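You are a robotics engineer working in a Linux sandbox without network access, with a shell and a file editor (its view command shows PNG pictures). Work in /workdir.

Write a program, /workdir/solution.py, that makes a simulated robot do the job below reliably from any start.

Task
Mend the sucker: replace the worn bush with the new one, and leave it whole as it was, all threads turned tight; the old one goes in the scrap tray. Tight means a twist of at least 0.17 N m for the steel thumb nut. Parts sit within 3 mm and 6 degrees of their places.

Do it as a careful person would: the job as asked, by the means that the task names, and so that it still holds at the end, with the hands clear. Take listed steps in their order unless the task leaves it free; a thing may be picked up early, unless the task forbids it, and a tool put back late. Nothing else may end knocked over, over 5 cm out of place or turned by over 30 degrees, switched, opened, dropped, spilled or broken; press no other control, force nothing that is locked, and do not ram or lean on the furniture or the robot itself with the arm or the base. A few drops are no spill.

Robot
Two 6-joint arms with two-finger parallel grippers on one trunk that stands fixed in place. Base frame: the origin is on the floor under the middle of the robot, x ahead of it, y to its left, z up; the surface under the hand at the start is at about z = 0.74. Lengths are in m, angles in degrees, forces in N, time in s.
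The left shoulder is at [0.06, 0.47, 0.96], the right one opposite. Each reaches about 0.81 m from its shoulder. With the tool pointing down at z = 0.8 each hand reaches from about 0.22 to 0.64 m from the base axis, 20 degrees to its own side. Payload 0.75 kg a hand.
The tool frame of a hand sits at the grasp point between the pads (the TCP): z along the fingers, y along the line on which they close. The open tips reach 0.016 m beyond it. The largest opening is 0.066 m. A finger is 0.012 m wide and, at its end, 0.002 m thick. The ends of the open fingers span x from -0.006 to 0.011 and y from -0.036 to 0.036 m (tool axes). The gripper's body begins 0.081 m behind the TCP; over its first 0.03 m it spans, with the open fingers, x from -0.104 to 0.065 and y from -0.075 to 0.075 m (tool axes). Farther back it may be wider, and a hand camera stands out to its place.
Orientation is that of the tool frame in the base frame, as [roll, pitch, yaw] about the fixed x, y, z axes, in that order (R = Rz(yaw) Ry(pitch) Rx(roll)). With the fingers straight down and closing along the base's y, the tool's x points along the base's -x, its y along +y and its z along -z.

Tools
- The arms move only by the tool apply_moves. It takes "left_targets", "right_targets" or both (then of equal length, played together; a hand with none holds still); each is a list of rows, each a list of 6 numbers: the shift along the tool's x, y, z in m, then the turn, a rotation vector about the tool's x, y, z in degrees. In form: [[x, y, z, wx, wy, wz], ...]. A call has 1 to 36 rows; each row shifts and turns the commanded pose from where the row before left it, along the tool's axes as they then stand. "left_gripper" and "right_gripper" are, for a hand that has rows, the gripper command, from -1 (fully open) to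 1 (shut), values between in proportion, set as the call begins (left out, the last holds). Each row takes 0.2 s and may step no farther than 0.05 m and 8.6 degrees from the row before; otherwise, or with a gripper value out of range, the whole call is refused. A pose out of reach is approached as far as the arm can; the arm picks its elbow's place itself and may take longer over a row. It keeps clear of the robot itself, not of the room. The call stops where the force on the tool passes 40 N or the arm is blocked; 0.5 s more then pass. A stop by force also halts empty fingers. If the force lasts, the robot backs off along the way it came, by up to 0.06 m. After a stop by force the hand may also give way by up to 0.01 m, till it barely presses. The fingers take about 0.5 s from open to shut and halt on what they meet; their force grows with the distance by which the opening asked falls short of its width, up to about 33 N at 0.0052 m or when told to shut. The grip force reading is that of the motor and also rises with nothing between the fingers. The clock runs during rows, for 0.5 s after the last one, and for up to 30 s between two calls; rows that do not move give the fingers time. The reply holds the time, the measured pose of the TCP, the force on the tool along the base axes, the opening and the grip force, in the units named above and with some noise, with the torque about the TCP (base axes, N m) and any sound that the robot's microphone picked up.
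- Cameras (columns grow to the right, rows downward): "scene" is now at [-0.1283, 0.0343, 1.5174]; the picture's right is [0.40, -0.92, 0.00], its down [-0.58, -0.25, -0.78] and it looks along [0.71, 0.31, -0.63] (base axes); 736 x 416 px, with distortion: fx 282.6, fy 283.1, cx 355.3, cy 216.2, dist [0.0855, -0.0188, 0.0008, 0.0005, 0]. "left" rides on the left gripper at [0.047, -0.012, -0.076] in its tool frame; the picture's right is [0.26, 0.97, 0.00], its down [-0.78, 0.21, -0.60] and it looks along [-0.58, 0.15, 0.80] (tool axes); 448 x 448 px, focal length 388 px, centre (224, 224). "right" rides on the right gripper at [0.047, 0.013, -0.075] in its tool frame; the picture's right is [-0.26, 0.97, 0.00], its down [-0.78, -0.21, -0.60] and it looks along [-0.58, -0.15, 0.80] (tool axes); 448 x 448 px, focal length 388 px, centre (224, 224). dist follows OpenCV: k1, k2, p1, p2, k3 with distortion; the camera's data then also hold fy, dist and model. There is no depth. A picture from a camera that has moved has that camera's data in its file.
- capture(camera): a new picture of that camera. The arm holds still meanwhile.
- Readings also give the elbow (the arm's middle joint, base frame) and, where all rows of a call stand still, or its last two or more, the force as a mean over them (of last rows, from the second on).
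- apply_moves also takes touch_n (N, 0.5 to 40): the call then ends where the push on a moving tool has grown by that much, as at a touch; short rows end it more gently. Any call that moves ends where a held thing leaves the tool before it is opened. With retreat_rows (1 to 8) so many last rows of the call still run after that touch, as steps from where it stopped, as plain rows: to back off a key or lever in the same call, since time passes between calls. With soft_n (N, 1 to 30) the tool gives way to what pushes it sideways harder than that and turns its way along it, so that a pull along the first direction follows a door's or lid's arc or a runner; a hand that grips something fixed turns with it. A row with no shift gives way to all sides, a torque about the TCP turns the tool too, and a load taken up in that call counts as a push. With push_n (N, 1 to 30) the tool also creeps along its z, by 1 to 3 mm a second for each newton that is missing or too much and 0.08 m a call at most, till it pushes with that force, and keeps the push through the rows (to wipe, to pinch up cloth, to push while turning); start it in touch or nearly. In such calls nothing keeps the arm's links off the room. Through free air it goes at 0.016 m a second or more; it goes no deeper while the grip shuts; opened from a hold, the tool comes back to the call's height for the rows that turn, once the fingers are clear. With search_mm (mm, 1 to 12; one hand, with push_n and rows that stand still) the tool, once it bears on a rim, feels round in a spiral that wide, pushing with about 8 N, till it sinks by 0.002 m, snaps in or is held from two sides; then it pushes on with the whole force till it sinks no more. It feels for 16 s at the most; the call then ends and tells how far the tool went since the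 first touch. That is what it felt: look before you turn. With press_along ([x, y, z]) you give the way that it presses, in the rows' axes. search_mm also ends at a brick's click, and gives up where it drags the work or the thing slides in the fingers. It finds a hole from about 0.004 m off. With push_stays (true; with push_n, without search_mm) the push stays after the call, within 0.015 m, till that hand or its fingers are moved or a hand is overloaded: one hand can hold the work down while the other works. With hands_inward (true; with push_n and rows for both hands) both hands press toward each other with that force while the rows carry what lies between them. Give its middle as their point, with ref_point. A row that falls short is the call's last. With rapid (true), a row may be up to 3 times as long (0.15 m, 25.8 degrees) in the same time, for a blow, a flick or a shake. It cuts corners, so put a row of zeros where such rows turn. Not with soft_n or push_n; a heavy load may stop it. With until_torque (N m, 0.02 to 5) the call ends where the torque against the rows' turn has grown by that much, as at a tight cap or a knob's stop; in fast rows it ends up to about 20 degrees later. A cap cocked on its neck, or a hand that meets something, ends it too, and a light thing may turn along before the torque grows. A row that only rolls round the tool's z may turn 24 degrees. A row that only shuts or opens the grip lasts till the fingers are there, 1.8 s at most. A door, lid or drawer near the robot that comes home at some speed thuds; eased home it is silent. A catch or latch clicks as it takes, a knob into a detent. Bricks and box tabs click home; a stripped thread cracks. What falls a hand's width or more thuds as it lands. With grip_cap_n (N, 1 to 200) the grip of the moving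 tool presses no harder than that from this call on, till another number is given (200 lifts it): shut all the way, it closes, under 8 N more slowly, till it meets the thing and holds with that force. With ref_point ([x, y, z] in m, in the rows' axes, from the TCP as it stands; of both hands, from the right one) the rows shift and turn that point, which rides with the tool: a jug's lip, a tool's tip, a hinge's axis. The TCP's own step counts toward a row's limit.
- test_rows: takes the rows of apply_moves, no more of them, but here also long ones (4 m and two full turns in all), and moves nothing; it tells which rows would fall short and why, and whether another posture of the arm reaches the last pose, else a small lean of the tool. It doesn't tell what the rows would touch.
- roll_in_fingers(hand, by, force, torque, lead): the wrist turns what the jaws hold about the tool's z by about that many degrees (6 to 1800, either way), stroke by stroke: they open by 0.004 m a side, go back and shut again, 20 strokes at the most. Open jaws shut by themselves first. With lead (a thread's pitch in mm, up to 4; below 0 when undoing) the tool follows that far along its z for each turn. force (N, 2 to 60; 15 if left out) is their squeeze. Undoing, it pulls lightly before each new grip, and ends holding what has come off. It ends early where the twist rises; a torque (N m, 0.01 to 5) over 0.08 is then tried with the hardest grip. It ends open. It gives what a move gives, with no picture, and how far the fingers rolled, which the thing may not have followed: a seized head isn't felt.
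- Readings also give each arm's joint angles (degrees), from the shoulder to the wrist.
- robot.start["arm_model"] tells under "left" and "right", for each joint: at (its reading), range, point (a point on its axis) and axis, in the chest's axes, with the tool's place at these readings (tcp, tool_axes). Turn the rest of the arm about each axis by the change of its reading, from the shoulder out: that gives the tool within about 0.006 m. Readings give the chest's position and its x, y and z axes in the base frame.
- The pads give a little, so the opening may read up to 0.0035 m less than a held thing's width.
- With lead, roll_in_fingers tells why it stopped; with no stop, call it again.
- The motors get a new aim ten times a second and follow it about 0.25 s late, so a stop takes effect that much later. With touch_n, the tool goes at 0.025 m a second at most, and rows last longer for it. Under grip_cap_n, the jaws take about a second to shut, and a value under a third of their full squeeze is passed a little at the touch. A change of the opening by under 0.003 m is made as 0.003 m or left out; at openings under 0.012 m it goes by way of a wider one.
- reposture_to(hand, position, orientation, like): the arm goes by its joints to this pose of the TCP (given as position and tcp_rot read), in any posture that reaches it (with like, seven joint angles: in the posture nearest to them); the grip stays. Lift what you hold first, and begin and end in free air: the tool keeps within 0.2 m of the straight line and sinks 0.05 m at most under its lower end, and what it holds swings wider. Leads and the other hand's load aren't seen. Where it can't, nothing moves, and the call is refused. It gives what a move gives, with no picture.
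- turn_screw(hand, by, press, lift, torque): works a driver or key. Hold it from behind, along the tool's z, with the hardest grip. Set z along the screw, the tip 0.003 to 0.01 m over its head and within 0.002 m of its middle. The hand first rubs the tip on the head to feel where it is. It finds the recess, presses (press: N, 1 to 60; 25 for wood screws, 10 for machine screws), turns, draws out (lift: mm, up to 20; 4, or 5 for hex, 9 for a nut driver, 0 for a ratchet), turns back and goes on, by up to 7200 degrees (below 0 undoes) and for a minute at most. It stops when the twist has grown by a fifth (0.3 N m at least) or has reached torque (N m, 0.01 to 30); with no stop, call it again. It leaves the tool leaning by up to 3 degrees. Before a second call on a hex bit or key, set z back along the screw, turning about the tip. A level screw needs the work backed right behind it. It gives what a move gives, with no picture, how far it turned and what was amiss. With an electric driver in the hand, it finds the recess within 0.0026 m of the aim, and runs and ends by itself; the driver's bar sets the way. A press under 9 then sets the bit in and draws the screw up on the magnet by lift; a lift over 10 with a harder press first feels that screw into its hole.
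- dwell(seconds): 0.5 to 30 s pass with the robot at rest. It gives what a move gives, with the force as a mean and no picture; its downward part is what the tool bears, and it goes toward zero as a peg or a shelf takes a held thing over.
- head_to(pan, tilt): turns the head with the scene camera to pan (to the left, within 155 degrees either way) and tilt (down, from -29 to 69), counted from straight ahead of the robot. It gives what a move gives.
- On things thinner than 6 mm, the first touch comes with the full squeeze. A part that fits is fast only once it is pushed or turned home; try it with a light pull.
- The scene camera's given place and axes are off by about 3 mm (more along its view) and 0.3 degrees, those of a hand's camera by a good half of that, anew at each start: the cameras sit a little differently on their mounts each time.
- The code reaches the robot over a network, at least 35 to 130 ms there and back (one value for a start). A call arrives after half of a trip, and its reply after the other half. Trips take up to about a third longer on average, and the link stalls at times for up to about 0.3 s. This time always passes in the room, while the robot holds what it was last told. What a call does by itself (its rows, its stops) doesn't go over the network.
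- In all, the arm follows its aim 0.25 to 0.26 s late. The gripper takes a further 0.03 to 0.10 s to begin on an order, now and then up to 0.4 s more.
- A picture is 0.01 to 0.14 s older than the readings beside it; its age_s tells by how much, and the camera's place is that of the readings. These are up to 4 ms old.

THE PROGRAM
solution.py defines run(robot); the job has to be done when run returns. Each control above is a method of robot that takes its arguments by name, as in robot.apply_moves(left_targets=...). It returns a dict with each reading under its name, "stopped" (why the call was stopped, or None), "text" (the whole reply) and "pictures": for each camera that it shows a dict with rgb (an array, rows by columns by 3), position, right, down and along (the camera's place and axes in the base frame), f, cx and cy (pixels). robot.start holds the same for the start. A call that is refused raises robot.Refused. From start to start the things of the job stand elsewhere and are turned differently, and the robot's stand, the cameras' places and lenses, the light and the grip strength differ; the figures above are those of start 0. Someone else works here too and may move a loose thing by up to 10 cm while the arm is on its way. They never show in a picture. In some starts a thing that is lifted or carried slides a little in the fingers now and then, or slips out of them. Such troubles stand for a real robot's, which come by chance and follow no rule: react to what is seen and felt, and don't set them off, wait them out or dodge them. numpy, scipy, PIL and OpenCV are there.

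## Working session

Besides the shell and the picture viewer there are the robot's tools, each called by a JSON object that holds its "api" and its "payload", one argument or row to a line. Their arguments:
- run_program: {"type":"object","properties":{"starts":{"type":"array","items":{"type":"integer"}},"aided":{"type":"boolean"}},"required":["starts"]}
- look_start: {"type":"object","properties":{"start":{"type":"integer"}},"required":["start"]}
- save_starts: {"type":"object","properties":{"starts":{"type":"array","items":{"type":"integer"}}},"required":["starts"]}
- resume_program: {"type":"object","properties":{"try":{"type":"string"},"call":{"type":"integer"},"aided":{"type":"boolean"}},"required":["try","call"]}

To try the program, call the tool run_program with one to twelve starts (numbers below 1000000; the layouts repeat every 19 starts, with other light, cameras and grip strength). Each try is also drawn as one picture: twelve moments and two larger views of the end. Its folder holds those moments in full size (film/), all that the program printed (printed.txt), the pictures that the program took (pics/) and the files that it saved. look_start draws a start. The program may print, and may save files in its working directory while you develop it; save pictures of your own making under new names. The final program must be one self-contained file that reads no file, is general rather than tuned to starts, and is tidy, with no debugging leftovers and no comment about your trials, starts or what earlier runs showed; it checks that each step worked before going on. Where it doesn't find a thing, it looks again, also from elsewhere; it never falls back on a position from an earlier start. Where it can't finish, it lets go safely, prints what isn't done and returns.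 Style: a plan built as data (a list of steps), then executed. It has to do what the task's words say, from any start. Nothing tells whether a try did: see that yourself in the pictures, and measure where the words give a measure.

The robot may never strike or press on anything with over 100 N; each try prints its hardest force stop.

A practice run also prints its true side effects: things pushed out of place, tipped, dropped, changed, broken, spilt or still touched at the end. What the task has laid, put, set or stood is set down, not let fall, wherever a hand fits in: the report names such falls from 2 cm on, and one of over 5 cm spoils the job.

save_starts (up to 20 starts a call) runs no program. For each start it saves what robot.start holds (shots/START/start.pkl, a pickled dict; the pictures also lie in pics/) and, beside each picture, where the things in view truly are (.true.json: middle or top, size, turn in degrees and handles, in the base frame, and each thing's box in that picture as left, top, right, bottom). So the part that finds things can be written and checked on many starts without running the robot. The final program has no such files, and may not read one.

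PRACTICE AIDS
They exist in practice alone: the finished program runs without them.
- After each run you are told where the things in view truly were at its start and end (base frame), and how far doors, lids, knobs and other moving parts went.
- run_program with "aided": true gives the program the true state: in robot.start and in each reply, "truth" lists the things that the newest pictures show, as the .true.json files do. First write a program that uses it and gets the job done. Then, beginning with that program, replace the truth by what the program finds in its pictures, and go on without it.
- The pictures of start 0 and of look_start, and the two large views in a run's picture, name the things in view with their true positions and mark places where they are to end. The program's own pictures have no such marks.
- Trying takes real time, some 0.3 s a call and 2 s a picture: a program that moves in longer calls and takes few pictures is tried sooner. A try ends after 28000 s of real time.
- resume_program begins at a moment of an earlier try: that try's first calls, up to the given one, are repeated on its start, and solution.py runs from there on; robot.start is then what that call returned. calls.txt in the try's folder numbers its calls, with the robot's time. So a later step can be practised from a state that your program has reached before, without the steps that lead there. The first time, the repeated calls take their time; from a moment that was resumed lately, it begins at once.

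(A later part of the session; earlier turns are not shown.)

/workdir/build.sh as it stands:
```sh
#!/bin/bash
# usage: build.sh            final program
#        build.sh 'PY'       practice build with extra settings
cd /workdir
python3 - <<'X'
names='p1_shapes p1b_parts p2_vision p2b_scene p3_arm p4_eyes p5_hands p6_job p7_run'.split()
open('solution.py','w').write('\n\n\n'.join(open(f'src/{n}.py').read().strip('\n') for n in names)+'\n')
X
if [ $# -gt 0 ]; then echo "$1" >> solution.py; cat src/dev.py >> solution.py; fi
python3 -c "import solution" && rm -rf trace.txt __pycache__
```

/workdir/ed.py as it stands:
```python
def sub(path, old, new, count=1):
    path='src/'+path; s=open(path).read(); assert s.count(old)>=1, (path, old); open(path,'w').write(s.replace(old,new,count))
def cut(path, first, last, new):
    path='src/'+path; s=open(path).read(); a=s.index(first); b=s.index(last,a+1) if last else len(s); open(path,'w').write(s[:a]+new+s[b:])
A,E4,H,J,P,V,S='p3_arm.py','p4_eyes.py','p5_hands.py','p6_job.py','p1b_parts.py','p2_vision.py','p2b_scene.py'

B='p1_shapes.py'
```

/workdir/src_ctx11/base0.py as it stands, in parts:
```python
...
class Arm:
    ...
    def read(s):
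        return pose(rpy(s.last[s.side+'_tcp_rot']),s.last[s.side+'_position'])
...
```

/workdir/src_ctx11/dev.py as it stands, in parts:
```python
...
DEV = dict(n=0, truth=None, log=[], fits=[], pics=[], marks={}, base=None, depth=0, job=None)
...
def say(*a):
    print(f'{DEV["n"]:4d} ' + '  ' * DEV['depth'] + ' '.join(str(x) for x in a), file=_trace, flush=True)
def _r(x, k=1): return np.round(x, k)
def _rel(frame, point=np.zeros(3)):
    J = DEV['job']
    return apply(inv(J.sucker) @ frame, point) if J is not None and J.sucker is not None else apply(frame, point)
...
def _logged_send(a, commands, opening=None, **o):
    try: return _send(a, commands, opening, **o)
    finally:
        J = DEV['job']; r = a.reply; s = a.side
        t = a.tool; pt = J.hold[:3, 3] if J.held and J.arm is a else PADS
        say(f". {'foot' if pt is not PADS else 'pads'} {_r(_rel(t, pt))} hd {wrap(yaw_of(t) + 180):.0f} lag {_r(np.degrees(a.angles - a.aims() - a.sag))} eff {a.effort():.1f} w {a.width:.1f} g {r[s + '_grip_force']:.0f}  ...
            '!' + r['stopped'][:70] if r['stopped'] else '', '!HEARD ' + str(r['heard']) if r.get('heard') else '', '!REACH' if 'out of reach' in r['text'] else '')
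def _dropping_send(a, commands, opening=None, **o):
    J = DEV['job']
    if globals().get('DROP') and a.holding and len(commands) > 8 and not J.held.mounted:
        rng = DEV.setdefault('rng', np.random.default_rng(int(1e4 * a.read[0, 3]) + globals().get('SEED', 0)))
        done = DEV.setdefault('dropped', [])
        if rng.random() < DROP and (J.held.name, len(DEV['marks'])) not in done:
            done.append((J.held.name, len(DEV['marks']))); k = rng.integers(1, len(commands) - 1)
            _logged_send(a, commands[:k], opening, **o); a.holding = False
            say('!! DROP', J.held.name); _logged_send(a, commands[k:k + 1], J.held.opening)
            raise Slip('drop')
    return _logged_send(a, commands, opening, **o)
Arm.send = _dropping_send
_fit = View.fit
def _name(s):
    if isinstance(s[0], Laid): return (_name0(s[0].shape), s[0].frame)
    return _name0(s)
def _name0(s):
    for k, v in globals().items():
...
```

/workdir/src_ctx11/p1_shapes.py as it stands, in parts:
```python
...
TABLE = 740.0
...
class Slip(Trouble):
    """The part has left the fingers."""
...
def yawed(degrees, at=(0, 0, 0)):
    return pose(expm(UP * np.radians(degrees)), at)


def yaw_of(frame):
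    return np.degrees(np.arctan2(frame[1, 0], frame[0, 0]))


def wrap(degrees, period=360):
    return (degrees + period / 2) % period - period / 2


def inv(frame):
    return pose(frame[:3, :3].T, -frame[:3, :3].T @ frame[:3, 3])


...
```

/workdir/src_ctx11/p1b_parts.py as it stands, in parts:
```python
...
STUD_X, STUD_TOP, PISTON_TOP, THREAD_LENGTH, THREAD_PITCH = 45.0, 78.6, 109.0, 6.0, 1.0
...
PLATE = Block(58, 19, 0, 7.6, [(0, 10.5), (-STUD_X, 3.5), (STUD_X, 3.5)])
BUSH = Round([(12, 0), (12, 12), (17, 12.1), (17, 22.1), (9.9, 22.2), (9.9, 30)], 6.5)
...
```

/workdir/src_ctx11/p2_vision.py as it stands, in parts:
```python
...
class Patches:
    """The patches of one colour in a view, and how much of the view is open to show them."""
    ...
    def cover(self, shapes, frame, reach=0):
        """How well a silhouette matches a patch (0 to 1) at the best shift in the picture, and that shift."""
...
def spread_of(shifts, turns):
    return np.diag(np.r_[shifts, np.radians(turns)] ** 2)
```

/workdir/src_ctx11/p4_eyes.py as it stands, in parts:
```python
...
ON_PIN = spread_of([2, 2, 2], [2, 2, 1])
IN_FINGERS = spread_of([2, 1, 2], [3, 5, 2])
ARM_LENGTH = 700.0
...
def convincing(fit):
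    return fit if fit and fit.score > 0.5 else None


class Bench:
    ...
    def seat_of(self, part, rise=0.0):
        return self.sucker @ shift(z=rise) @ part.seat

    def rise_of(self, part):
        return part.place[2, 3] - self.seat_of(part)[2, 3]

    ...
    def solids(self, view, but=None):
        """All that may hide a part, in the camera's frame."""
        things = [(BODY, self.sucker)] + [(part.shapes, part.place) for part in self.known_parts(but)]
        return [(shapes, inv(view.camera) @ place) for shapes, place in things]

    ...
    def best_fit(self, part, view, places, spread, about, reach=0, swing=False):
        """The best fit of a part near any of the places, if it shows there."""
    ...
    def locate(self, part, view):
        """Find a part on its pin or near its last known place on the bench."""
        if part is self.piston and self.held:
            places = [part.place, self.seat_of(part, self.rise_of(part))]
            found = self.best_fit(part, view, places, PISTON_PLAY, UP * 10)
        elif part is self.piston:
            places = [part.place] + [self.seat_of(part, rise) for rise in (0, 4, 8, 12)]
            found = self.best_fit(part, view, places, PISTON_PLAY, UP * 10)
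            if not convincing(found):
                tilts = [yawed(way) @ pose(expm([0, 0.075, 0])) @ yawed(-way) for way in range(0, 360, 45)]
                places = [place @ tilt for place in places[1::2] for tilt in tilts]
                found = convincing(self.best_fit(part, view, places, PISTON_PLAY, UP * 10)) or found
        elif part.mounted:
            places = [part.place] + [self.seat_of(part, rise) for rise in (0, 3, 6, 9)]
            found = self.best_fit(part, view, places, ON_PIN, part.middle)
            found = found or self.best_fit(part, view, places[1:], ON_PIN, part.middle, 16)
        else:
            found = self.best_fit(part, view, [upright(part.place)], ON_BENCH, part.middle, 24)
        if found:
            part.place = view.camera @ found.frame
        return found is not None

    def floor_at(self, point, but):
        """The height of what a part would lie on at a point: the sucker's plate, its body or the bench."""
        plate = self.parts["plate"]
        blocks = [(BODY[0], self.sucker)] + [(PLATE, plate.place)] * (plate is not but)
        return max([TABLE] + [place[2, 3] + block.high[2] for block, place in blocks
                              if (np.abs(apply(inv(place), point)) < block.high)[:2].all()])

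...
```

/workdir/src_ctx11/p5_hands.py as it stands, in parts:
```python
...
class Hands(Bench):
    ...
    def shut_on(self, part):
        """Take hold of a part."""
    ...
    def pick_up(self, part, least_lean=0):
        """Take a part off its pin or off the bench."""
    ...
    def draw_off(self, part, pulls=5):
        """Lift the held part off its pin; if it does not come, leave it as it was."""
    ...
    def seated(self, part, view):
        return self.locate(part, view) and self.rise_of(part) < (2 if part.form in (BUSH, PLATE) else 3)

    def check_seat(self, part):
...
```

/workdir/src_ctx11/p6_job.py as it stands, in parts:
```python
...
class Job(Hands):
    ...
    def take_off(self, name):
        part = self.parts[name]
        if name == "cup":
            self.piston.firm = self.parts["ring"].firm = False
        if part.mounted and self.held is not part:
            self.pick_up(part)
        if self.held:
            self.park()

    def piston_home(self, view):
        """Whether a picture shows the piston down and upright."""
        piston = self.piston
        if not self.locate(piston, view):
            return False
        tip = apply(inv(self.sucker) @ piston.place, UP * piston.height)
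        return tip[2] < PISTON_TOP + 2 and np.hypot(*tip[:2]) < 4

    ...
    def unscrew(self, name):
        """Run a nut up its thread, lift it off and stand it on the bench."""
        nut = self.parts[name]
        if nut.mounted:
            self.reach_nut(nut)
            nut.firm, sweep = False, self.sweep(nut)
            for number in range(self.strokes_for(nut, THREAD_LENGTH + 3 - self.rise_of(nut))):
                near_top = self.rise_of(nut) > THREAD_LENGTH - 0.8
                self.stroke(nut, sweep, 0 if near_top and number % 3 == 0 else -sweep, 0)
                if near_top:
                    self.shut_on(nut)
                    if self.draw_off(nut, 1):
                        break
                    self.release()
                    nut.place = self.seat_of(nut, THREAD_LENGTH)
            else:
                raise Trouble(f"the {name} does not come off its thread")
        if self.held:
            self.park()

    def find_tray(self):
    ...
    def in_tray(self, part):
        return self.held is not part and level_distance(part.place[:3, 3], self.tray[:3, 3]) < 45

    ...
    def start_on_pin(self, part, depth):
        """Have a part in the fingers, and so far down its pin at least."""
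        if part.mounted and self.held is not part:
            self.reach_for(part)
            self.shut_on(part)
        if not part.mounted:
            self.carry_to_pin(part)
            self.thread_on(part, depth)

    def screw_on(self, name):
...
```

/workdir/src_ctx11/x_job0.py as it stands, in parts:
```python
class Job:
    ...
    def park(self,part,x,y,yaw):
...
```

```bash
cd /workdir; python3 - <<'X'
from ed import *
sub(E4,'''IN_FINGERS =''','''ASKEW = spread_of([3, 3, 4], [5, 5, 5])
IN_FINGERS =''')
sub(E4,'''            found = found or self.best_fit(part, view, places[1:], ON_PIN, part.middle, 16)
''','''            found = found or self.best_fit(part, view, places[1:], ON_PIN, part.middle, 16)
            if part.form is PLATE and not convincing(found):
                found = convincing(self.askew_fit(part, view)) or found
''')
sub(E4,'''    def floor_at(self''','''    def askew_fit(self, plate, view):
        """The best fit of the plate as it hangs on the piston, turned any way."""
        patches = Patches(view, plate.colour, self.solids(view, plate))
        places = [self.seat_of(plate, rise) @ yawed(turn) for rise in (0, 9, 18) for turn in range(-90, 90, 5)]
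        places.sort(key=lambda place: -patches.cover(plate.shapes, inv(view.camera) @ place, 8)[0])
        return self.best_fit(plate, view, places[:6], ASKEW, plate.middle, 12)

    def askew(self, part):
        """Whether a mounted part is the plate with its holes beside the studs."""
        turn = wrap(yaw_of(part.place) - yaw_of(self.sucker), 180)
        return part.form is PLATE and (abs(turn) > 4 or part.place[2, 3] > TABLE + STUD_TOP - 2)

    def floor_at(self''')
sub(H,'''        return self.locate(part, view) and self.rise_of(part) < (2 if part.form in (BUSH, PLATE) else 3)
''','''        play = 2 if part.form in (BUSH, PLATE) else 3
        return self.locate(part, view) and self.rise_of(part) < play and not self.askew(part)
''')
cut(J,'''        if part.mounted and self.held is not part:
            self.pick_up(part)''','''    def piston_home''','''        self.lay_aside(part)

    def lay_aside(self, part):
        """Have a part on the bare bench, wherever it is or has fallen."""
        astray = part.place[2, 3] > TABLE + 10 or self.tray is not None and self.in_tray(part)
        if self.held is not part and (part.mounted or astray):
            self.pick_up(part)
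        if self.held:
            self.park()

''')
sub(J,'''does not come off its thread")
        if self.held:
            self.park()
''','''does not come off its thread")
        self.lay_aside(nut)
''')
sub(J,'''            self.shut_on(part)
        if not part.mounted:
            self.carry_to_pin''','''            self.shut_on(part)
            if part.mounted and self.askew(part):
                self.draw_off(part)
        if not part.mounted:
            self.carry_to_pin''')
sub('dev.py','''def _dropping_send(a, commands, opening=None, **o):
    J = DEV['job']
''','''def _dropping_send(a, commands, opening=None, **o):
    J = DEV['job']
    if globals().get('NEARDROP') and a.holding and J.held.name in NEARDROP and (J.held.name, len(DEV['marks'])) not in DEV.setdefault('dropped', []):
        rng = DEV.setdefault('rng', np.random.default_rng(int(1e4 * a.read[0, 3]) + globals().get('SEED', 0)))
        key = (J.held.name, len(DEV['marks']))
        plans = DEV.setdefault('plans', {})
        if key not in plans: plans[key] = (J.held.mounted, rng.random() < globals().get('ONPIN', 0.5), rng.uniform(83, 112), rng.uniform(8, 70), rng.uniform(-35, 35))
        off, on_pin, zr, dr, roll = plans[key]
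        for k, c in enumerate(commands):
            p = _rel(a.tool @ inv(a.command) @ c @ J.hold); d = np.hypot(*p[:2])
            if (p[2] > zr if on_pin else d > dr) if off else (p[2] < zr and d < 8 if on_pin else d < dr):
                DEV['dropped'].append(key)
                _logged_send(a, commands[:k + 1], opening, **o); a.holding = False
                if on_pin: _logged_send(a, [a.command @ yawed(roll * (i + 1) / 3) for i in range(3)])
                say('!! DROP', J.held.name, plans[key], _r(p)); _logged_send(a, [a.command] * 2, J.held.opening)
                raise Slip('drop')
''')
X
grep -n "def take_off" -A22 src/p6_job.py; ./build.sh 'NEARDROP={"plate"};UPTO=13'
```

```text
64:    def take_off(self, name):
65-        part = self.parts[name]
66-        if name == "cup":
67-            self.piston.firm = self.parts["ring"].firm = False
68-        self.lay_aside(part)
69-
70-    def lay_aside(self, part):
71-        """Have a part on the bare bench, wherever it is or has fallen."""
72-        astray = part.place[2, 3] > TABLE + 10 or self.tray is not None and self.in_tray(part)
73-        if self.held is not part and (part.mounted or astray):
74-            self.pick_up(part)
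75-        if self.held:
76-            self.park()
77-
78-    def piston_home(self, view):
79-        """Whether a picture shows the piston down and upright."""
80-        piston = self.piston
81-        if not self.locate(piston, view):
82-            return False
83-        tip = apply(inv(self.sucker) @ piston.place, UP * piston.height)
84-        return tip[2] < PISTON_TOP + 2 and np.hypot(*tip[:2]) < 4
85-
86-    def press_piston(self):
```

{"api": "run_program", "payload": {
  "starts": [223,224,225,226,227,228,229,230,231,232,233,234],
  "aided": true
}}

```text
start 223: the program ran to its end; ended at 831 s after 647 calls; force stops 0; side effects: none; picture: runs/063_start223/film.png
truly, at the start (base frame, m): new bush middle [0.331, 0.201, 0.755], turned -157.0 degrees; blue cover plate middle [0.509, 0.255, 0.804], turned -45.0 degrees; steel thumb nut middle [0.477, 0.286, 0.814], turned -45.0 degrees; steel thumb nut middle [0.541, 0.223, 0.814], turned -45.0 degrees; red sucker cup middle [0.509, 0.255, 0.847], turned -45.0 degrees; scrap tray top [0.516, -0.134, 0.744], turned -56.0 degrees; scrap tray middle [0.516, -0.134, 0.752], turned -56.0 degrees
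truly, at the end (base frame, m): sucker piston middle [0.509, 0.255, 0.803], turned -39.0 degrees; new bush middle [0.509, 0.254, 0.793], turned -133.0 degrees; blue cover plate middle [0.51, 0.254, 0.804], turned -45.0 degrees; white spacer ring middle [0.421, 0.378, 0.746], turned -29.0 degrees; steel thumb nut middle [0.32, 0.279, 0.746], turned -68.0 degrees; steel thumb nut middle [0.483, 0.386, 0.746], turned -40.0 degrees; red sucker cup middle [0.381, 0.324, 0.748], turned -45.0 degrees; worn bush middle [0.519, -0.143, 0.759], turned -101.0 degrees; scrap tray top [0.516, -0.134, 0.744], turned -56.0 degrees; leaflet middle [0.726, 0.406, 0.873], turned -46.0 degrees; scrap tray middle [0.516, -0.134, 0.752], turned -56.0 degrees
[362] take off plate: drop
[579] put on plate: drop
The sucker is mended, and the worn bush is in the scrap tray.

calls 647 pictures 83 real 794 clock 831.1

start 224: the program ran to its end; ended at 902 s after 695 calls; force stops 2, the hardest at 40 N; side effects: none; picture: runs/063_start224/film.png
truly, at the start (base frame, m): new bush middle [0.605, 0.106, 0.755], turned -56.0 degrees; blue cover plate middle [0.54, 0.17, 0.804], turned -90.0 degrees; steel thumb nut middle [0.54, 0.215, 0.814], turned -90.0 degrees; steel thumb nut middle [0.54, 0.125, 0.814], turned -90.0 degrees; red sucker cup middle [0.54, 0.17, 0.847], turned -90.0 degrees; worn bush middle [0.54, 0.17, 0.793], turned -90.0 degrees; scrap tray top [0.27, -0.11, 0.744], turned -101.0 degrees; scrap tray middle [0.27, -0.11, 0.752], turned -101.0 degrees
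truly, at the end (base frame, m): sucker piston middle [0.54, 0.17, 0.803], turned -86.0 degrees; new bush middle [0.54, 0.17, 0.793], turned -44.0 degrees; blue cover plate middle [0.541, 0.17, 0.804], turned -90.0 degrees; white spacer ring middle [0.412, 0.174, 0.746], turned -96.0 degrees; steel thumb nut middle [0.464, 0.298, 0.746], turned -54.0 degrees; steel thumb nut middle [0.375, 0.282, 0.746], turned -66.0 degrees; red sucker cup middle [0.43, 0.238, 0.748], turned -90.0 degrees; worn bush middle [0.273, -0.115, 0.759], turned -112.0 degrees; scrap tray top [0.27, -0.11, 0.744], turned -101.0 degrees; leaflet middle [0.836, 0.199, 0.873], turned -93.0 degrees; scrap tray middle [0.27, -0.11, 0.752], turned -101.0 degrees
[414] take off plate: drop
[601] put on plate: the part has left the fingers
[630] put on plate: drop
The sucker is mended, and the worn bush is in the scrap tray.

calls 695 pictures 84 real 831 clock 902.0

start 225: the program ran to its end; ended at 1040 s after 759 calls; force stops 1, the hardest at 40 N; side effects: none; picture: runs/063_start225/film.png
truly, at the start (base frame, m): new bush middle [0.457, 0.131, 0.755], turned 26.0 degrees; blue cover plate middle [0.54, 0.12, 0.804], turned -90.0 degrees; white spacer ring middle [0.54, 0.12, 0.832], turned -90.0 degrees; steel thumb nut middle [0.54, 0.165, 0.814], turned -90.0 degrees; steel thumb nut middle [0.54, 0.075, 0.814], turned -90.0 degrees; red sucker cup middle [0.54, 0.12, 0.847], turned -90.0 degrees; worn bush middle [0.54, 0.12, 0.793], turned -90.0 degrees; scrap tray top [0.27, -0.16, 0.744], turned -101.0 degrees; scrap tray middle [0.27, -0.16, 0.752], turned -101.0 degrees
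truly, at the end (base frame, m): sucker piston middle [0.54, 0.12, 0.803], turned -92.0 degrees; new bush middle [0.54, 0.12, 0.793], turned 33.0 degrees; blue cover plate middle [0.54, 0.121, 0.804], turned -91.0 degrees; white spacer ring middle [0.366, 0.192, 0.746], turned -92.0 degrees; steel thumb nut middle [0.482, 0.266, 0.746], turned -72.0 degrees; steel thumb nut middle [0.366, 0.255, 0.746], turned -79.0 degrees; red sucker cup middle [0.429, 0.219, 0.748], turned -88.0 degrees; worn bush middle [0.268, -0.159, 0.759], turned -122.0 degrees; scrap tray top [0.27, -0.16, 0.744], turned -101.0 degrees; leaflet middle [0.855, 0.03, 0.873], turned -96.0 degrees; scrap tray middle [0.27, -0.16, 0.752], turned -101.0 degrees
[482] take off plate: drop
[733] put on plate: drop
The sucker is mended, and the worn bush is in the scrap tray.

calls 759 pictures 82 real 960 clock 1039.9

start 226: the program ran to its end; ended at 880 s after 652 calls; force stops 0; side effects: none; picture: runs/063_start226/film.png
truly, at the start (base frame, m): new bush middle [0.621, 0.075, 0.755], turned 72.0 degrees; blue cover plate middle [0.54, 0.17, 0.804], turned -90.0 degrees; steel thumb nut middle [0.54, 0.215, 0.814], turned -90.0 degrees; steel thumb nut middle [0.54, 0.125, 0.814], turned -90.0 degrees; red sucker cup middle [0.54, 0.17, 0.847], turned -90.0 degrees; scrap tray top [0.487, 0.043, 0.744], turned -56.0 degrees; scrap tray middle [0.487, 0.043, 0.752], turned -56.0 degrees
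truly, at the end (base frame, m): sucker piston middle [0.54, 0.171, 0.803], turned -91.0 degrees; new bush middle [0.54, 0.17, 0.793], turned -2.0 degrees; blue cover plate middle [0.54, 0.17, 0.804], turned -90.0 degrees; white spacer ring middle [0.404, 0.178, 0.746], turned -102.0 degrees; steel thumb nut middle [0.372, 0.267, 0.746], turned -66.0 degrees; steel thumb nut middle [0.458, 0.308, 0.746], turned 11.0 degrees; red sucker cup middle [0.434, 0.237, 0.748], turned -87.0 degrees; worn bush middle [0.488, 0.048, 0.759], turned -94.0 degrees; scrap tray top [0.487, 0.043, 0.744], turned -56.0 degrees; scrap tray middle [0.487, 0.043, 0.752], turned -56.0 degrees; leaflet middle [0.889, 0.232, 0.873], turned -84.0 degrees
[413] take off plate: drop
[591] put on plate: drop
The sucker is mended, and the worn bush is in the scrap tray.

calls 652 pictures 85 real 818 clock 880.1

start 227: the program ran to its end; ended at 889 s after 665 calls; force stops 7, the hardest at 41 N; side effects: none; picture: runs/063_start227/film.png
truly, at the start (base frame, m): sucker piston middle [0.54, 0.17, 0.802], turned -90.0 degrees; new bush middle [0.609, 0.305, 0.755], turned 20.0 degrees; blue cover plate middle [0.54, 0.17, 0.804], turned -90.0 degrees; white spacer ring middle [0.54, 0.17, 0.832], turned -90.0 degrees; steel thumb nut middle [0.54, 0.215, 0.814], turned -90.0 degrees; steel thumb nut middle [0.54, 0.125, 0.814], turned -90.0 degrees; red sucker cup middle [0.54, 0.17, 0.847], turned -90.0 degrees; worn bush middle [0.54, 0.17, 0.793], turned -90.0 degrees; scrap tray top [0.27, -0.11, 0.744], turned -101.0 degrees; scrap tray middle [0.27, -0.11, 0.752], turned -101.0 degrees
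truly, at the end (base frame, m): sucker piston middle [0.54, 0.169, 0.803], turned -88.0 degrees; new bush middle [0.54, 0.17, 0.793], turned -2.0 degrees; blue cover plate middle [0.54, 0.171, 0.804], turned 90.0 degrees; white spacer ring middle [0.456, 0.297, 0.746], turned -100.0 degrees; steel thumb nut middle [0.384, 0.18, 0.746], turned -45.0 degrees; red sucker cup middle [0.427, 0.235, 0.748], turned -90.0 degrees; worn bush middle [0.266, -0.105, 0.759], turned -119.0 degrees; scrap tray top [0.27, -0.11, 0.744], turned -101.0 degrees; leaflet middle [0.807, 0.041, 0.873], turned -84.0 degrees; scrap tray middle [0.27, -0.11, 0.752], turned -101.0 degrees
[260] unscrew first nut: the part has left the fingers
[378] take off plate: drop
[528] put on plate: drop
[636] put on plate: the plate does not go home
The sucker is mended, and the worn bush is in the scrap tray.

calls 665 pictures 89 real 854 clock 889.2

start 228: the program ran to its end; ended at 1028 s after 773 calls; force stops 3, the hardest at 56 N; side effects: none; picture: runs/063_start228/film.png
truly, at the start (base frame, m): sucker piston middle [0.509, 0.255, 0.802], turned -45.0 degrees; new bush middle [0.333, 0.271, 0.755], turned 20.0 degrees; blue cover plate middle [0.509, 0.255, 0.804], turned -45.0 degrees; white spacer ring middle [0.509, 0.255, 0.832], turned -45.0 degrees; steel thumb nut middle [0.477, 0.286, 0.814], turned -45.0 degrees; steel thumb nut middle [0.541, 0.223, 0.814], turned -45.0 degrees; red sucker cup middle [0.509, 0.255, 0.847], turned -45.0 degrees; worn bush middle [0.509, 0.255, 0.793], turned -45.0 degrees; scrap tray top [0.516, -0.134, 0.744], turned -56.0 degrees; scrap tray middle [0.516, -0.134, 0.752], turned -56.0 degrees
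truly, at the end (base frame, m): sucker piston middle [0.51, 0.254, 0.803], turned -44.0 degrees; new bush middle [0.51, 0.254, 0.793], turned 45.0 degrees; blue cover plate middle [0.479, 0.21, 0.744], turned -50.0 degrees; white spacer ring middle [0.446, 0.381, 0.746], turned -32.0 degrees; steel thumb nut middle [0.389, 0.201, 0.746], turned -74.0 degrees; steel thumb nut middle [0.401, 0.426, 0.746], turned -36.0 degrees; red sucker cup middle [0.384, 0.354, 0.748], turned -39.0 degrees; worn bush middle [0.521, -0.133, 0.759], turned -106.0 degrees; scrap tray top [0.516, -0.134, 0.744], turned -56.0 degrees; scrap tray middle [0.516, -0.134, 0.752], turned -56.0 degrees
[357] take off plate: drop
[539] put on plate: drop
[614] put on plate: the fingers could not be put round the plate
[651] put on plate: the left hand was stopped on its way
[693] put on plate: the left hand was stopped on its way
[769] put on plate: the fingers could not be put round the plate
Not done: put on plate

calls 773 pictures 120 real 925 clock 1027.6

start 229: the program ran to its end; ended at 831 s after 634 calls; force stops 1, the hardest at 40 N; side effects: none; picture: runs/063_start229/film.png
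truly, at the start (base frame, m): new bush middle [0.515, 0.053, 0.755], turned 96.0 degrees; blue cover plate middle [0.54, 0.17, 0.804], turned -90.0 degrees; white spacer ring middle [0.54, 0.17, 0.832], turned -90.0 degrees; steel thumb nut middle [0.54, 0.215, 0.814], turned -90.0 degrees; steel thumb nut middle [0.54, 0.125, 0.814], turned -90.0 degrees; red sucker cup middle [0.54, 0.17, 0.847], turned -90.0 degrees; worn bush middle [0.54, 0.17, 0.793], turned -90.0 degrees; scrap tray top [0.27, -0.11, 0.744], turned -101.0 degrees; scrap tray middle [0.27, -0.11, 0.752], turned -101.0 degrees
truly, at the end (base frame, m): sucker piston middle [0.54, 0.17, 0.803], turned -92.0 degrees; new bush middle [0.54, 0.17, 0.793], turned 111.0 degrees; blue cover plate middle [0.54, 0.169, 0.804], turned -89.0 degrees; white spacer ring middle [0.372, 0.211, 0.746], turned -98.0 degrees; steel thumb nut middle [0.39, 0.292, 0.746], turned -65.0 degrees; steel thumb nut middle [0.48, 0.293, 0.746], turned -70.0 degrees; red sucker cup middle [0.433, 0.238, 0.748], turned -90.0 degrees; worn bush middle [0.271, -0.105, 0.759], turned -119.0 degrees; scrap tray top [0.27, -0.11, 0.744], turned -101.0 degrees; leaflet middle [0.814, 0.059, 0.873], turned -77.0 degrees; scrap tray middle [0.27, -0.11, 0.752], turned -101.0 degrees
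[401] take off plate: drop
[566] put on plate: drop
The sucker is mended, and the worn bush is in the scrap tray.

calls 634 pictures 73 real 802 clock 830.6

start 230: the program ran to its end; ended at 812 s after 636 calls; force stops 0; side effects: none; picture: runs/063_start230/film.png
truly, at the start (base frame, m): sucker piston middle [0.509, 0.255, 0.802], turned -45.0 degrees; new bush middle [0.337, 0.218, 0.755], turned -172.0 degrees; blue cover plate middle [0.509, 0.255, 0.804], turned -45.0 degrees; white spacer ring middle [0.509, 0.255, 0.832], turned -45.0 degrees; steel thumb nut middle [0.477, 0.286, 0.814], turned -45.0 degrees; steel thumb nut middle [0.541, 0.223, 0.814], turned -45.0 degrees; red sucker cup middle [0.509, 0.255, 0.847], turned -45.0 degrees; worn bush middle [0.509, 0.255, 0.793], turned -45.0 degrees; scrap tray top [0.516, -0.134, 0.744], turned -56.0 degrees; scrap tray middle [0.516, -0.134, 0.752], turned -56.0 degrees
truly, at the end (base frame, m): sucker piston middle [0.509, 0.255, 0.803], turned -40.0 degrees; new bush middle [0.509, 0.255, 0.793], turned -157.0 degrees; blue cover plate middle [0.509, 0.255, 0.804], turned -45.0 degrees; white spacer ring middle [0.409, 0.361, 0.746], turned -36.0 degrees; steel thumb nut middle [0.471, 0.38, 0.746], turned -41.0 degrees; steel thumb nut middle [0.39, 0.424, 0.746], turned -33.0 degrees; red sucker cup middle [0.365, 0.306, 0.748], turned -47.0 degrees; worn bush middle [0.519, -0.136, 0.759], turned -97.0 degrees; scrap tray top [0.516, -0.134, 0.744], turned -56.0 degrees; leaflet middle [0.746, 0.384, 0.873], turned -57.0 degrees; scrap tray middle [0.516, -0.134, 0.752], turned -56.0 degrees
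[358] take off plate: drop
[552] put on plate: drop
The sucker is mended, and the worn bush is in the scrap tray.

calls 636 pictures 85 real 754 clock 812.0

start 231: the program ran to its end; ended at 2724 s after 2100 calls; force stops 1, the hardest at 40 N; side effects: none; picture: runs/063_start231/film.png
truly, at the start (base frame, m): sucker piston middle [0.54, 0.12, 0.802], turned -90.0 degrees; new bush middle [0.574, 0.238, 0.755], turned -24.0 degrees; blue cover plate middle [0.54, 0.12, 0.804], turned -90.0 degrees; white spacer ring middle [0.54, 0.12, 0.832], turned -90.0 degrees; steel thumb nut middle [0.54, 0.165, 0.814], turned -90.0 degrees; steel thumb nut middle [0.54, 0.075, 0.814], turned -90.0 degrees; red sucker cup middle [0.54, 0.12, 0.847], turned -90.0 degrees; worn bush middle [0.54, 0.12, 0.793], turned -90.0 degrees; scrap tray top [0.27, -0.16, 0.744], turned -101.0 degrees; scrap tray middle [0.27, -0.16, 0.752], turned -101.0 degrees
truly, at the end (base frame, m): sucker piston middle [0.54, 0.12, 0.803], turned -91.0 degrees; new bush middle [0.574, 0.238, 0.755], turned -24.0 degrees; blue cover plate middle [0.701, 0.296, 0.744], turned -55.0 degrees; white spacer ring middle [0.478, 0.244, 0.746], turned -82.0 degrees; steel thumb nut middle [0.418, 0.263, 0.746], turned -65.0 degrees; steel thumb nut middle [0.406, 0.13, 0.746], turned -61.0 degrees; red sucker cup middle [0.434, 0.193, 0.748], turned -91.0 degrees; worn bush middle [0.239, 0.109, 0.755], turned -156.0 degrees; scrap tray top [0.27, -0.16, 0.744], turned -101.0 degrees; scrap tray middle [0.27, -0.16, 0.752], turned -101.0 degrees
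[484] take off plate: drop
[557] scrap worn bush: the part has left the fingers
[1107] scrap worn bush: the fingers could not be put round the worn bush
[1156] scrap worn bush: the worn bush is nowhere to be seen
[1580] scrap worn bush: the worn bush is nowhere to be seen
[2096] scrap worn bush: the fingers could not be put round the worn bush
Not done: scrap worn bush, press piston, put on new bush, put on plate

calls 2100 pictures 182 real 1921 clock 2724.4

start 232: the program ran to its end; ended at 1107 s after 711 calls; force stops 0; side effects: none; picture: runs/063_start232/film.png
truly, at the start (base frame, m): new bush middle [0.662, 0.236, 0.755], turned -79.0 degrees; blue cover plate middle [0.54, 0.17, 0.804], turned -90.0 degrees; white spacer ring middle [0.54, 0.17, 0.832], turned -90.0 degrees; steel thumb nut middle [0.54, 0.215, 0.814], turned -90.0 degrees; steel thumb nut middle [0.54, 0.125, 0.814], turned -90.0 degrees; red sucker cup middle [0.54, 0.17, 0.847], turned -90.0 degrees; worn bush middle [0.54, 0.17, 0.793], turned -90.0 degrees; scrap tray top [0.27, -0.11, 0.744], turned -101.0 degrees; scrap tray middle [0.27, -0.11, 0.752], turned -101.0 degrees
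truly, at the end (base frame, m): sucker piston middle [0.541, 0.17, 0.803], turned -86.0 degrees; new bush middle [0.54, 0.17, 0.793], turned -112.0 degrees; blue cover plate middle [0.541, 0.17, 0.804], turned -90.0 degrees; white spacer ring middle [0.298, 0.149, 0.749], turned -60.0 degrees; steel thumb nut middle [0.36, 0.234, 0.746], turned -70.0 degrees; steel thumb nut middle [0.479, 0.294, 0.746], turned -38.0 degrees; red sucker cup middle [0.417, 0.244, 0.752], turned -110.0 degrees; worn bush middle [0.275, -0.109, 0.759], turned -119.0 degrees; scrap tray top [0.27, -0.11, 0.744], turned -101.0 degrees; leaflet middle [0.87, 0.113, 0.873], turned -83.0 degrees; scrap tray middle [0.27, -0.11, 0.752], turned -101.0 degrees
[402] take off plate: drop
[614] put on plate: the plate is nowhere to be seen
[630] put on plate: the fingers missed the plate
[647] put on plate: drop
The sucker is mended, and the worn bush is in the scrap tray.

calls 711 pictures 116 real 967 clock 1106.6

start 233: the program ran to its end; ended at 838 s after 607 calls; force stops 0; side effects: none; picture: runs/063_start233/film.png
truly, at the start (base frame, m): new bush middle [0.608, 0.408, 0.755], turned 48.0 degrees; blue cover plate middle [0.54, 0.17, 0.804], turned -90.0 degrees; steel thumb nut middle [0.54, 0.215, 0.814], turned -90.0 degrees; steel thumb nut middle [0.54, 0.125, 0.814], turned -90.0 degrees; red sucker cup middle [0.54, 0.17, 0.847], turned -90.0 degrees; worn bush middle [0.54, 0.17, 0.793], turned -90.0 degrees; scrap tray top [0.27, -0.11, 0.744], turned -101.0 degrees; scrap tray middle [0.27, -0.11, 0.752], turned -101.0 degrees
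truly, at the end (base frame, m): sucker piston middle [0.54, 0.17, 0.803], turned -92.0 degrees; new bush middle [0.54, 0.17, 0.793], turned 18.0 degrees; blue cover plate middle [0.541, 0.17, 0.804], turned -90.0 degrees; white spacer ring middle [0.402, 0.184, 0.746], turned -102.0 degrees; steel thumb nut middle [0.358, 0.237, 0.746], turned -71.0 degrees; steel thumb nut middle [0.467, 0.306, 0.746], turned -35.0 degrees; red sucker cup middle [0.428, 0.247, 0.748], turned -89.0 degrees; worn bush middle [0.265, -0.103, 0.759], turned -119.0 degrees; scrap tray top [0.27, -0.11, 0.744], turned -101.0 degrees; leaflet middle [0.819, 0.217, 0.873], turned -100.0 degrees; scrap tray middle [0.27, -0.11, 0.752], turned -101.0 degrees
[379] take off plate: drop
[542] put on plate: drop
The sucker is mended, and the worn bush is in the scrap tray.

calls 607 pictures 76 real 818 clock 838.1

start 234: the program ran to its end; ended at 846 s after 594 calls; force stops 0; side effects: none; picture: runs/063_start234/film.png
truly, at the start (base frame, m): sucker piston middle [0.54, 0.17, 0.802], turned -90.0 degrees; new bush middle [0.599, 0.261, 0.755], turned -88.0 degrees; blue cover plate middle [0.54, 0.17, 0.804], turned -90.0 degrees; white spacer ring middle [0.54, 0.17, 0.832], turned -90.0 degrees; steel thumb nut middle [0.54, 0.215, 0.814], turned -90.0 degrees; steel thumb nut middle [0.54, 0.125, 0.814], turned -90.0 degrees; red sucker cup middle [0.54, 0.17, 0.847], turned -90.0 degrees; worn bush middle [0.54, 0.17, 0.793], turned -90.0 degrees; scrap tray top [0.27, -0.11, 0.744], turned -101.0 degrees; scrap tray middle [0.27, -0.11, 0.752], turned -101.0 degrees
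truly, at the end (base frame, m): sucker piston middle [0.539, 0.171, 0.803], turned -89.0 degrees; new bush middle [0.539, 0.171, 0.793], turned -134.0 degrees; blue cover plate middle [0.539, 0.171, 0.804], turned -53.0 degrees; white spacer ring middle [0.406, 0.173, 0.746], turned -94.0 degrees; steel thumb nut middle [0.387, 0.288, 0.746], turned -63.0 degrees; steel thumb nut middle [0.465, 0.299, 0.746], turned -39.0 degrees; red sucker cup middle [0.431, 0.236, 0.748], turned -90.0 degrees; worn bush middle [0.273, -0.112, 0.759], turned -118.0 degrees; scrap tray top [0.27, -0.11, 0.744], turned -101.0 degrees; scrap tray middle [0.27, -0.11, 0.752], turned -101.0 degrees
[399] take off plate: drop
[535] put on plate: drop
[551] put on plate: the fingers missed the plate
[562] put on plate: the fingers missed the plate
[573] put on plate: the fingers missed the plate
[590] put on plate: the fingers missed the plate
Not done: put on plate

calls 594 pictures 74 real 778 clock 846.3
```

```bash
cd /workdir; cat tr.sh; ./tr.sh 063:234 530 563 | cut -c1-230
```

```text
#!/bin/bash
# tr.sh run:start [from to [all]]: trace; without 'all' the single moves are left out unless flagged
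if [[ $1 == *:* ]]; then f=runs/${1%:*}_start${1#*:}/trace.txt; else f=$(ls runs/$1_*/trace.txt | head -1); fi
awk -v a=${2:-0} -v b=${3:-99999} '$1>=a && $1<=b' $f | if [ -n "$4" ]; then cat; else grep -vE '^ *[0-9]+ +(\. [^!]*$|> (creep|settle|let_go|look_at)|< (stroke|settle True|creep -?0\.))'; fi | grep -vE '< press None|LOOSE corr \[0. 0. 0.\]' | sed -E 's/ +/ /g; s/\[ /[/g; s/ \]/]/g; s/\. /  /g; s/\.\]/]/g; s/-0 /0 /g; s/ +/ /g; s/^ //' | cut -c1-150
534 !! DROP plate (False, True, 91.75644023608973, 22.763848364190203, -6.448195945653595) [-1.2 -1.1 89.7]
535 < creep RAISED Slip drop
535 < thread_on RAISED Slip drop
535 STEP RAISED drop
535 > recover
538 > retrieve plate
540 < sight 0.62/455 corr [-0.2 0.3 -0.1] [0 -0.1 -0.1]
540 < locate plate True 0.76/266 foot [-1.4 -4.3 77.8] mid [-1.5 -5.3] tilt 14.9 | true [-1 -5] foot 65 tilt 153
540 ##### put_on plate
540 > reach_for plate
542 < sight 0.73/201 corr [0.5 0.7 0.7] [0.1 0.2 -0.2]
542 < locate plate True 0.62/200 foot [-1.2 -4.7 77.2] mid [-1.3 -5.8] tilt 16.3 | true [-1 -5] foot 65 tilt 153
544 < sight 0.70/123 corr [0.1 0.4 -0.1] [0 0.1 0]
544 < locate plate True 0.59/206 foot [0.4 -2.8 74.7] mid [0.2 -4.1] tilt 20.7 | true [-1 -5] foot 65 tilt 153
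551 STEP RAISED the fingers missed the plate
551 > recover
554 ##### put_on plate
554 > reach_for plate
556 < sight 0.51/213 corr [0.4 0.1 -0.1] [-0.1 0.1 -0.1]
556 < locate plate True 0.69/199 foot [-1.5 -4.4 75.9] mid [-1.5 -5.9] tilt 24.3 | true [-3 -7] foot 63 tilt 153
558 < sight 0.64/166 corr [-0.1 0 0] [-0.1 0.1 -0.1]
558 < locate plate True 0.80/203 foot [-3.2 -4.8 77.1] mid [-3.2 -6.5] tilt 26.2 | true [-3 -7] foot 63 tilt 153
562 STEP RAISED the fingers missed the plate
562 > recover
```

```bash
cd /workdir; for s in 223 224 225 226 227 228 229 230 231 232 233 234; do echo "== $s"; grep -A14 "DROP" runs/063_start$s/trace.txt | grep -E "DROP|locate|scan" | cut -c1-200 | head -6; done
```

```text
== 223
 361     !! DROP plate (True, True, 94.04576519271355, 55.399479774185735, 17.785257900090556) [ 2.2  1.  94.6]
 367     < locate plate True  0.89/275 foot [ 2.9 -0.5 78.5] mid [ 3.  -0.5] tilt 0.6 | true [ 4. -1.] foot 78 tilt 0
 578     !! DROP plate (False, True, 87.93187059860186, 62.64708337084093, -27.171095485934135) [-0.1  0.5 85.6]
 584     < locate plate True  0.83/250 foot [ 0.2 -0.8 61. ] mid [ 0.2 -0.8] tilt 0.0 | true [ 1. -1.] foot 60 tilt 0
== 224
 413     !! DROP plate (True, False, 86.36952189247414, 11.316643627715376, 12.55231265348062) [-12.2   1.3 134. ]
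 419     < locate plate False  0.36/234 foot [ 0.   0.  75.6] mid [0. 0.] tilt 0.0 | true [1. 3.] foot 120 tilt 1
 629     !! DROP plate (False, True, 108.17722555815928, 56.44645529700407, -27.107866569362873) [ -0.3   0.1 104.7]
 635     < locate plate True  0.82/278 foot [-0.3  0.4 60.5] mid [-0.3  0.4] tilt 0.4 | true [0. 0.] foot 60 tilt 180
== 225
 481     !! DROP plate (True, True, 99.2023644301508, 19.477557660461045, -21.595494301167484) [  2.9   0.4 101.4]
 487     < locate plate True  0.85/242 foot [-0.5  1.3 61. ] mid [-0.5  1.4] tilt 1.0 | true [-1.  2.] foot 59 tilt 1
 732     !! DROP plate (False, False, 86.25904103084414, 11.264344977419047, -23.204314072057336) [ -0.9   0.2 122.4]
 738     < locate plate True  0.80/249 foot [-0.8  0.  60.5] mid [-0.8  0. ] tilt 0.1 | true [-1.  0.] foot 60 tilt 0
== 226
 412     !! DROP plate (True, False, 88.3847912953294, 34.53943215646895, 3.1430865829738153) [-35.4  -4.4 143.1]
 418     < locate plate False  0.39/250 foot [ 0.   0.  75.6] mid [0. 0.] tilt 0.0 | true [-136.  -95.] foot 0 tilt 171
 590   !! DROP plate (False, False, 104.24722766709118, 66.78708881774403, 7.689542570152689) [-57.8 -28.2 138.5]
 596       < scan plate False   foot [-74.5 -16.    0. ] mid [-74.5 -16. ] tilt 0.0 | true [-259.  -24.] foot 0 tilt 180
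== 227
 377     !! DROP plate (True, True, 85.88254009901686, 51.32852570322775, 8.347966716591834) [ 0.7 -0.1 87.2]
 383     < locate plate True  0.91/247 foot [-0.8  0.4 78.2] mid [-0.8  0.4] tilt 0.1 | true [-1.  1.] foot 78 tilt 0
 527   !! DROP plate (False, False, 101.98091280683472, 63.180263601643794, 9.47765476430731) [-44.1 -33.3 151.9]
 533     < locate plate False  0.47/243 foot [ 0.   0.  75.6] mid [0. 0.] tilt 0.0 | true [  19. -140.] foot 0 tilt 19
== 228
 356     !! DROP plate (True, True, 96.19204456797387, 21.97424735543017, 23.89895481672783) [ 0.2 -0.4 96.9]
 362     < locate plate True  0.89/274 foot [-0.1 -0.2 78.1] mid [-0.1 -0.2] tilt 0.4 | true [0. 0.] foot 78 tilt 1
 538   !! DROP plate (False, False, 98.5664761782265, 46.31184920044599, -25.637584413016874) [ -7.1 -37.9 125.2]
 544     < locate plate False  0.42/247 foot [ 0.   0.  75.6] mid [0. 0.] tilt 0.0 | true [  2. -56.] foot 0 tilt 0
== 229
 400     !! DROP plate (True, False, 85.17392023787902, 19.343748040640122, -30.15916453653378) [ 15.5 -16.4 131.6]
 406     < locate plate False  0.41/235 foot [ 0.   0.  75.6] mid [0. 0.] tilt 0.0 | true [  15. -131.] foot 0 tilt 0
 565   !! DROP plate (False, False, 88.31279306479696, 21.01632588581296, -9.152200157848768) [  2.3 -18.4 127.3]
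 571     < locate plate False  0.40/244 foot [ 0.   0.  75.6] mid [0. 0.] tilt 0.0 | true [  27. -107.] foot 0 tilt 0
== 230
 357     !! DROP plate (True, True, 104.16337196126082, 54.509310930508036, 7.167785799002019) [  0.2  -0.4 105.9]
 363     < locate plate True  0.86/278 foot [ 0.   1.8 70.1] mid [0.7 2.3] tilt 12.6 | true [1. 2.] foot 57 tilt 13
 551   !! DROP plate (False, False, 99.02919198920179, 64.19116533354722, -12.555171475891825) [ 29.4 -45.6 137.9]
 557     < locate plate False  0.50/241 foot [ 0.   0.  75.6] mid [0. 0.] tilt 0.0 | true [  45. -179.] foot 17 tilt 1
== 231
 483     !! DROP plate (True, False, 103.16062009786772, 40.96265120832514, -25.52226758384724) [-47.5  11.  131.7]
 489     < locate plate False  0.44/250 foot [ 0.   0.  75.6] mid [0. 0.] tilt 0.0 | true [-176.  161.] foot 0 tilt 180
== 232
 401     !! DROP plate (True, False, 85.17392023787902, 19.343748040640122, -30.15916453653378) [-18.7  -9.1 136.4]
 407     < locate plate False  0.40/243 foot [ 0.   0.  75.6] mid [0. 0.] tilt 0.0 | true [  11. -160.] foot 0 tilt 26
 646   !! DROP plate (False, False, 88.31279306479696, 21.01632588581296, -9.152200157848768) [ -2.3 -14.6 131.1]
 652     < locate plate False  0.40/244 foot [ 0.   0.  75.6] mid [0. 0.] tilt 0.0 | true [  21. -241.] foot 0 tilt 0
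== 233
 378     !! DROP plate (True, False, 86.36952189247414, 11.316643627715376, 12.55231265348062) [-16.4  -7.8 136.3]
 384     < locate plate False  0.36/243 foot [ 0.   0.  75.6] mid [0. 0.] tilt 0.0 | true [2. 1.] foot 122 tilt 1
 541     !! DROP plate (False, True, 108.17722555815928, 56.44645529700407, -27.107866569362873) [ -0.5  -0.7 105. ]
 547     < locate plate True  0.83/256 foot [-0.4 -0.4 60.7] mid [-0.4 -0.4] tilt 1.4 | true [-1.  0.] foot 124 tilt 180
== 234
 398     !! DROP plate (True, False, 91.63072742612194, 49.66332179422623, 9.325438606862491) [-57.6  -2.9 139.6]
 404     < locate plate False  0.43/242 foot [ 0.   0.  75.6] mid [0. 0.] tilt 0.0 | true [-209.   87.] foot 0 tilt 180
 534     !! DROP plate (False, True, 91.75644023608973, 22.763848364190203, -6.448195945653595) [-1.2 -1.1 89.7]
 540     < locate plate True  0.76/266 foot [-1.4 -4.3 77.8] mid [-1.5 -5.3] tilt 14.9 | true [-1. -5.] foot 65 tilt 153
```

```bash
cd /workdir; ./tr.sh 063:234 544 552 all | cut -c1-200; ./tr.sh 063:231 540 700 | cut -c1-200 | head -90
```

```text
544 < sight 0.70/123 corr [0.1 0.4 -0.1] [0 0.1 0]
544 < locate plate True 0.59/206 foot [0.4 -2.8 74.7] mid [0.2 -4.1] tilt 20.7 | true [-1 -5] foot 65 tilt 153
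544 > creep @[0.8 -4.6 92] force=3 near=1
546 pads [-4.5 -4.3 86.4] hd -84 lag [-0.1 -0.6 -0.1 0 0 -0.1] eff -5.3 w 52.9 g 0 F [8 -4 2] Tz 0.0 tw 0.03 
547 pads [-2.6 -4.3 84.5] hd -83 lag [-0.2 -0.7 -0.1 -0.1 0.2 -0] eff -5.9 w 52.9 g 0 F [-2 1 2] Tz -0.06 tw 0.01 
548 pads [-1.5 -3.2 83.6] hd -83 lag [-0.2 -1 -0.2 0 0.1 -0] eff -7.9 w 52.9 g 0 F [2 -2 4] Tz -0.05 tw 0.01 
549 pads [-0.6 -4.9 79.7] hd -84 lag [-0.1 -1 -0.3 -0.1 0 -0] eff -7.9 w 52.9 g 0 F [2 -1 5] Tz 0.03 tw 0.04 
549 < creep -0.15
549 > settle @[0.8 -4.6 92]
550 pads [-2.6 -2.8 79.7] hd -84 lag [-0.5 -1 -0.3 0.3 -0.2 -0.5] eff -7.9 w 24.6 g 33 F [7 -2 6] Tz -0.17 tw -0.01 
551 pads [-1 -5 78.8] hd -84 lag [-0.1 -1 -0.1 -0.1 -0.2 0] eff -8.1 w 52.7 g 0 F [1 0 3] Tz 0.01 tw 0.01 
551 STEP RAISED the fingers missed the plate
551 > recover
540 < sight 0.77/654 corr [-1.2 -2.7 1.4] [-1.3 0.7 -0.3]
543 < sight 0.79/735 corr [-2.4 -2.6 1.9] [0.5 -0.4 -0.5]
543 < stance (54.63,0)
543 > reach_for worn bush 0
545 < sight 0.78/174 corr [-0.3 -1.2 0.1] [-0.1 0.2 -0]
545 < locate worn bush True 0.70/241 foot [115.3 -180.4 -0.8] mid [115.4 -180.4] tilt 0.3 | true [116 -182] foot 0 tilt 0
547 < locate worn bush True 0.66/232 foot [115.9 -180.6 -2] mid [115.9 -180.7] tilt 0.2 | true [116 -182] foot 0 tilt 0
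549 < creep -1.17
554 < creep -5.61
555 < see_held worn bush 0.66/199 moved [0.5 0 0.2] [0.1 0.2 -0] foot [108.1 -174.2 24.8] tilt 1.9 | true [109 -176] foot 25 tilt 2
555 < sight 0.80/160 corr [-0.1 -0.1 1] [0.2 -0.1 0]
555 < stance (54.63,0.23)
557 STEP RAISED the part has left the fingers
557 > recover
560 > retrieve worn bush
560 > search worn bush
562 < sight 0.77/801 corr [-1.5 -1.2 0.2] [0 0.2 -0]
562 < scan worn bush False foot [104.4 -171.6 0] mid [104.4 -171.6] tilt 0.0 | true [11 -301] foot 0 tilt 180
564 < scan worn bush True REST -180 0.80/256 foot [9.9 -299.6 -3.2] mid [9.8 -299.6] tilt 0.4 | true [11 -301] foot 0 tilt 180
564 ##### scrap worn bush
564 < stance (54.63,0)
564 < stance (54.63,0)
564 > reach_for worn bush 0
567 < scan worn bush True REST -180 0.69/98 foot [8.4 -300.6 -1] mid [8.4 -300.7] tilt 0.3 | true [11 -301] foot 0 tilt 180
570 < locate worn bush True REST -180 0.68/101 foot [9.2 -301.1 -0.7] mid [9.2 -301.1] tilt 0.1 | true [11 -301] foot 0 tilt 180
680 < creep 40.97
684 < locate worn bush True REST -180 0.56/124 foot [9.1 -301.3 -0] mid [9.4 -301.5] tilt 1.5 | true [11 -301] foot 0 tilt 180
687 < locate worn bush True REST -180 0.68/91 foot [9.3 -301 -0.4] mid [9.4 -301] tilt 0.1 | true [11 -301] foot 0 tilt 180
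```

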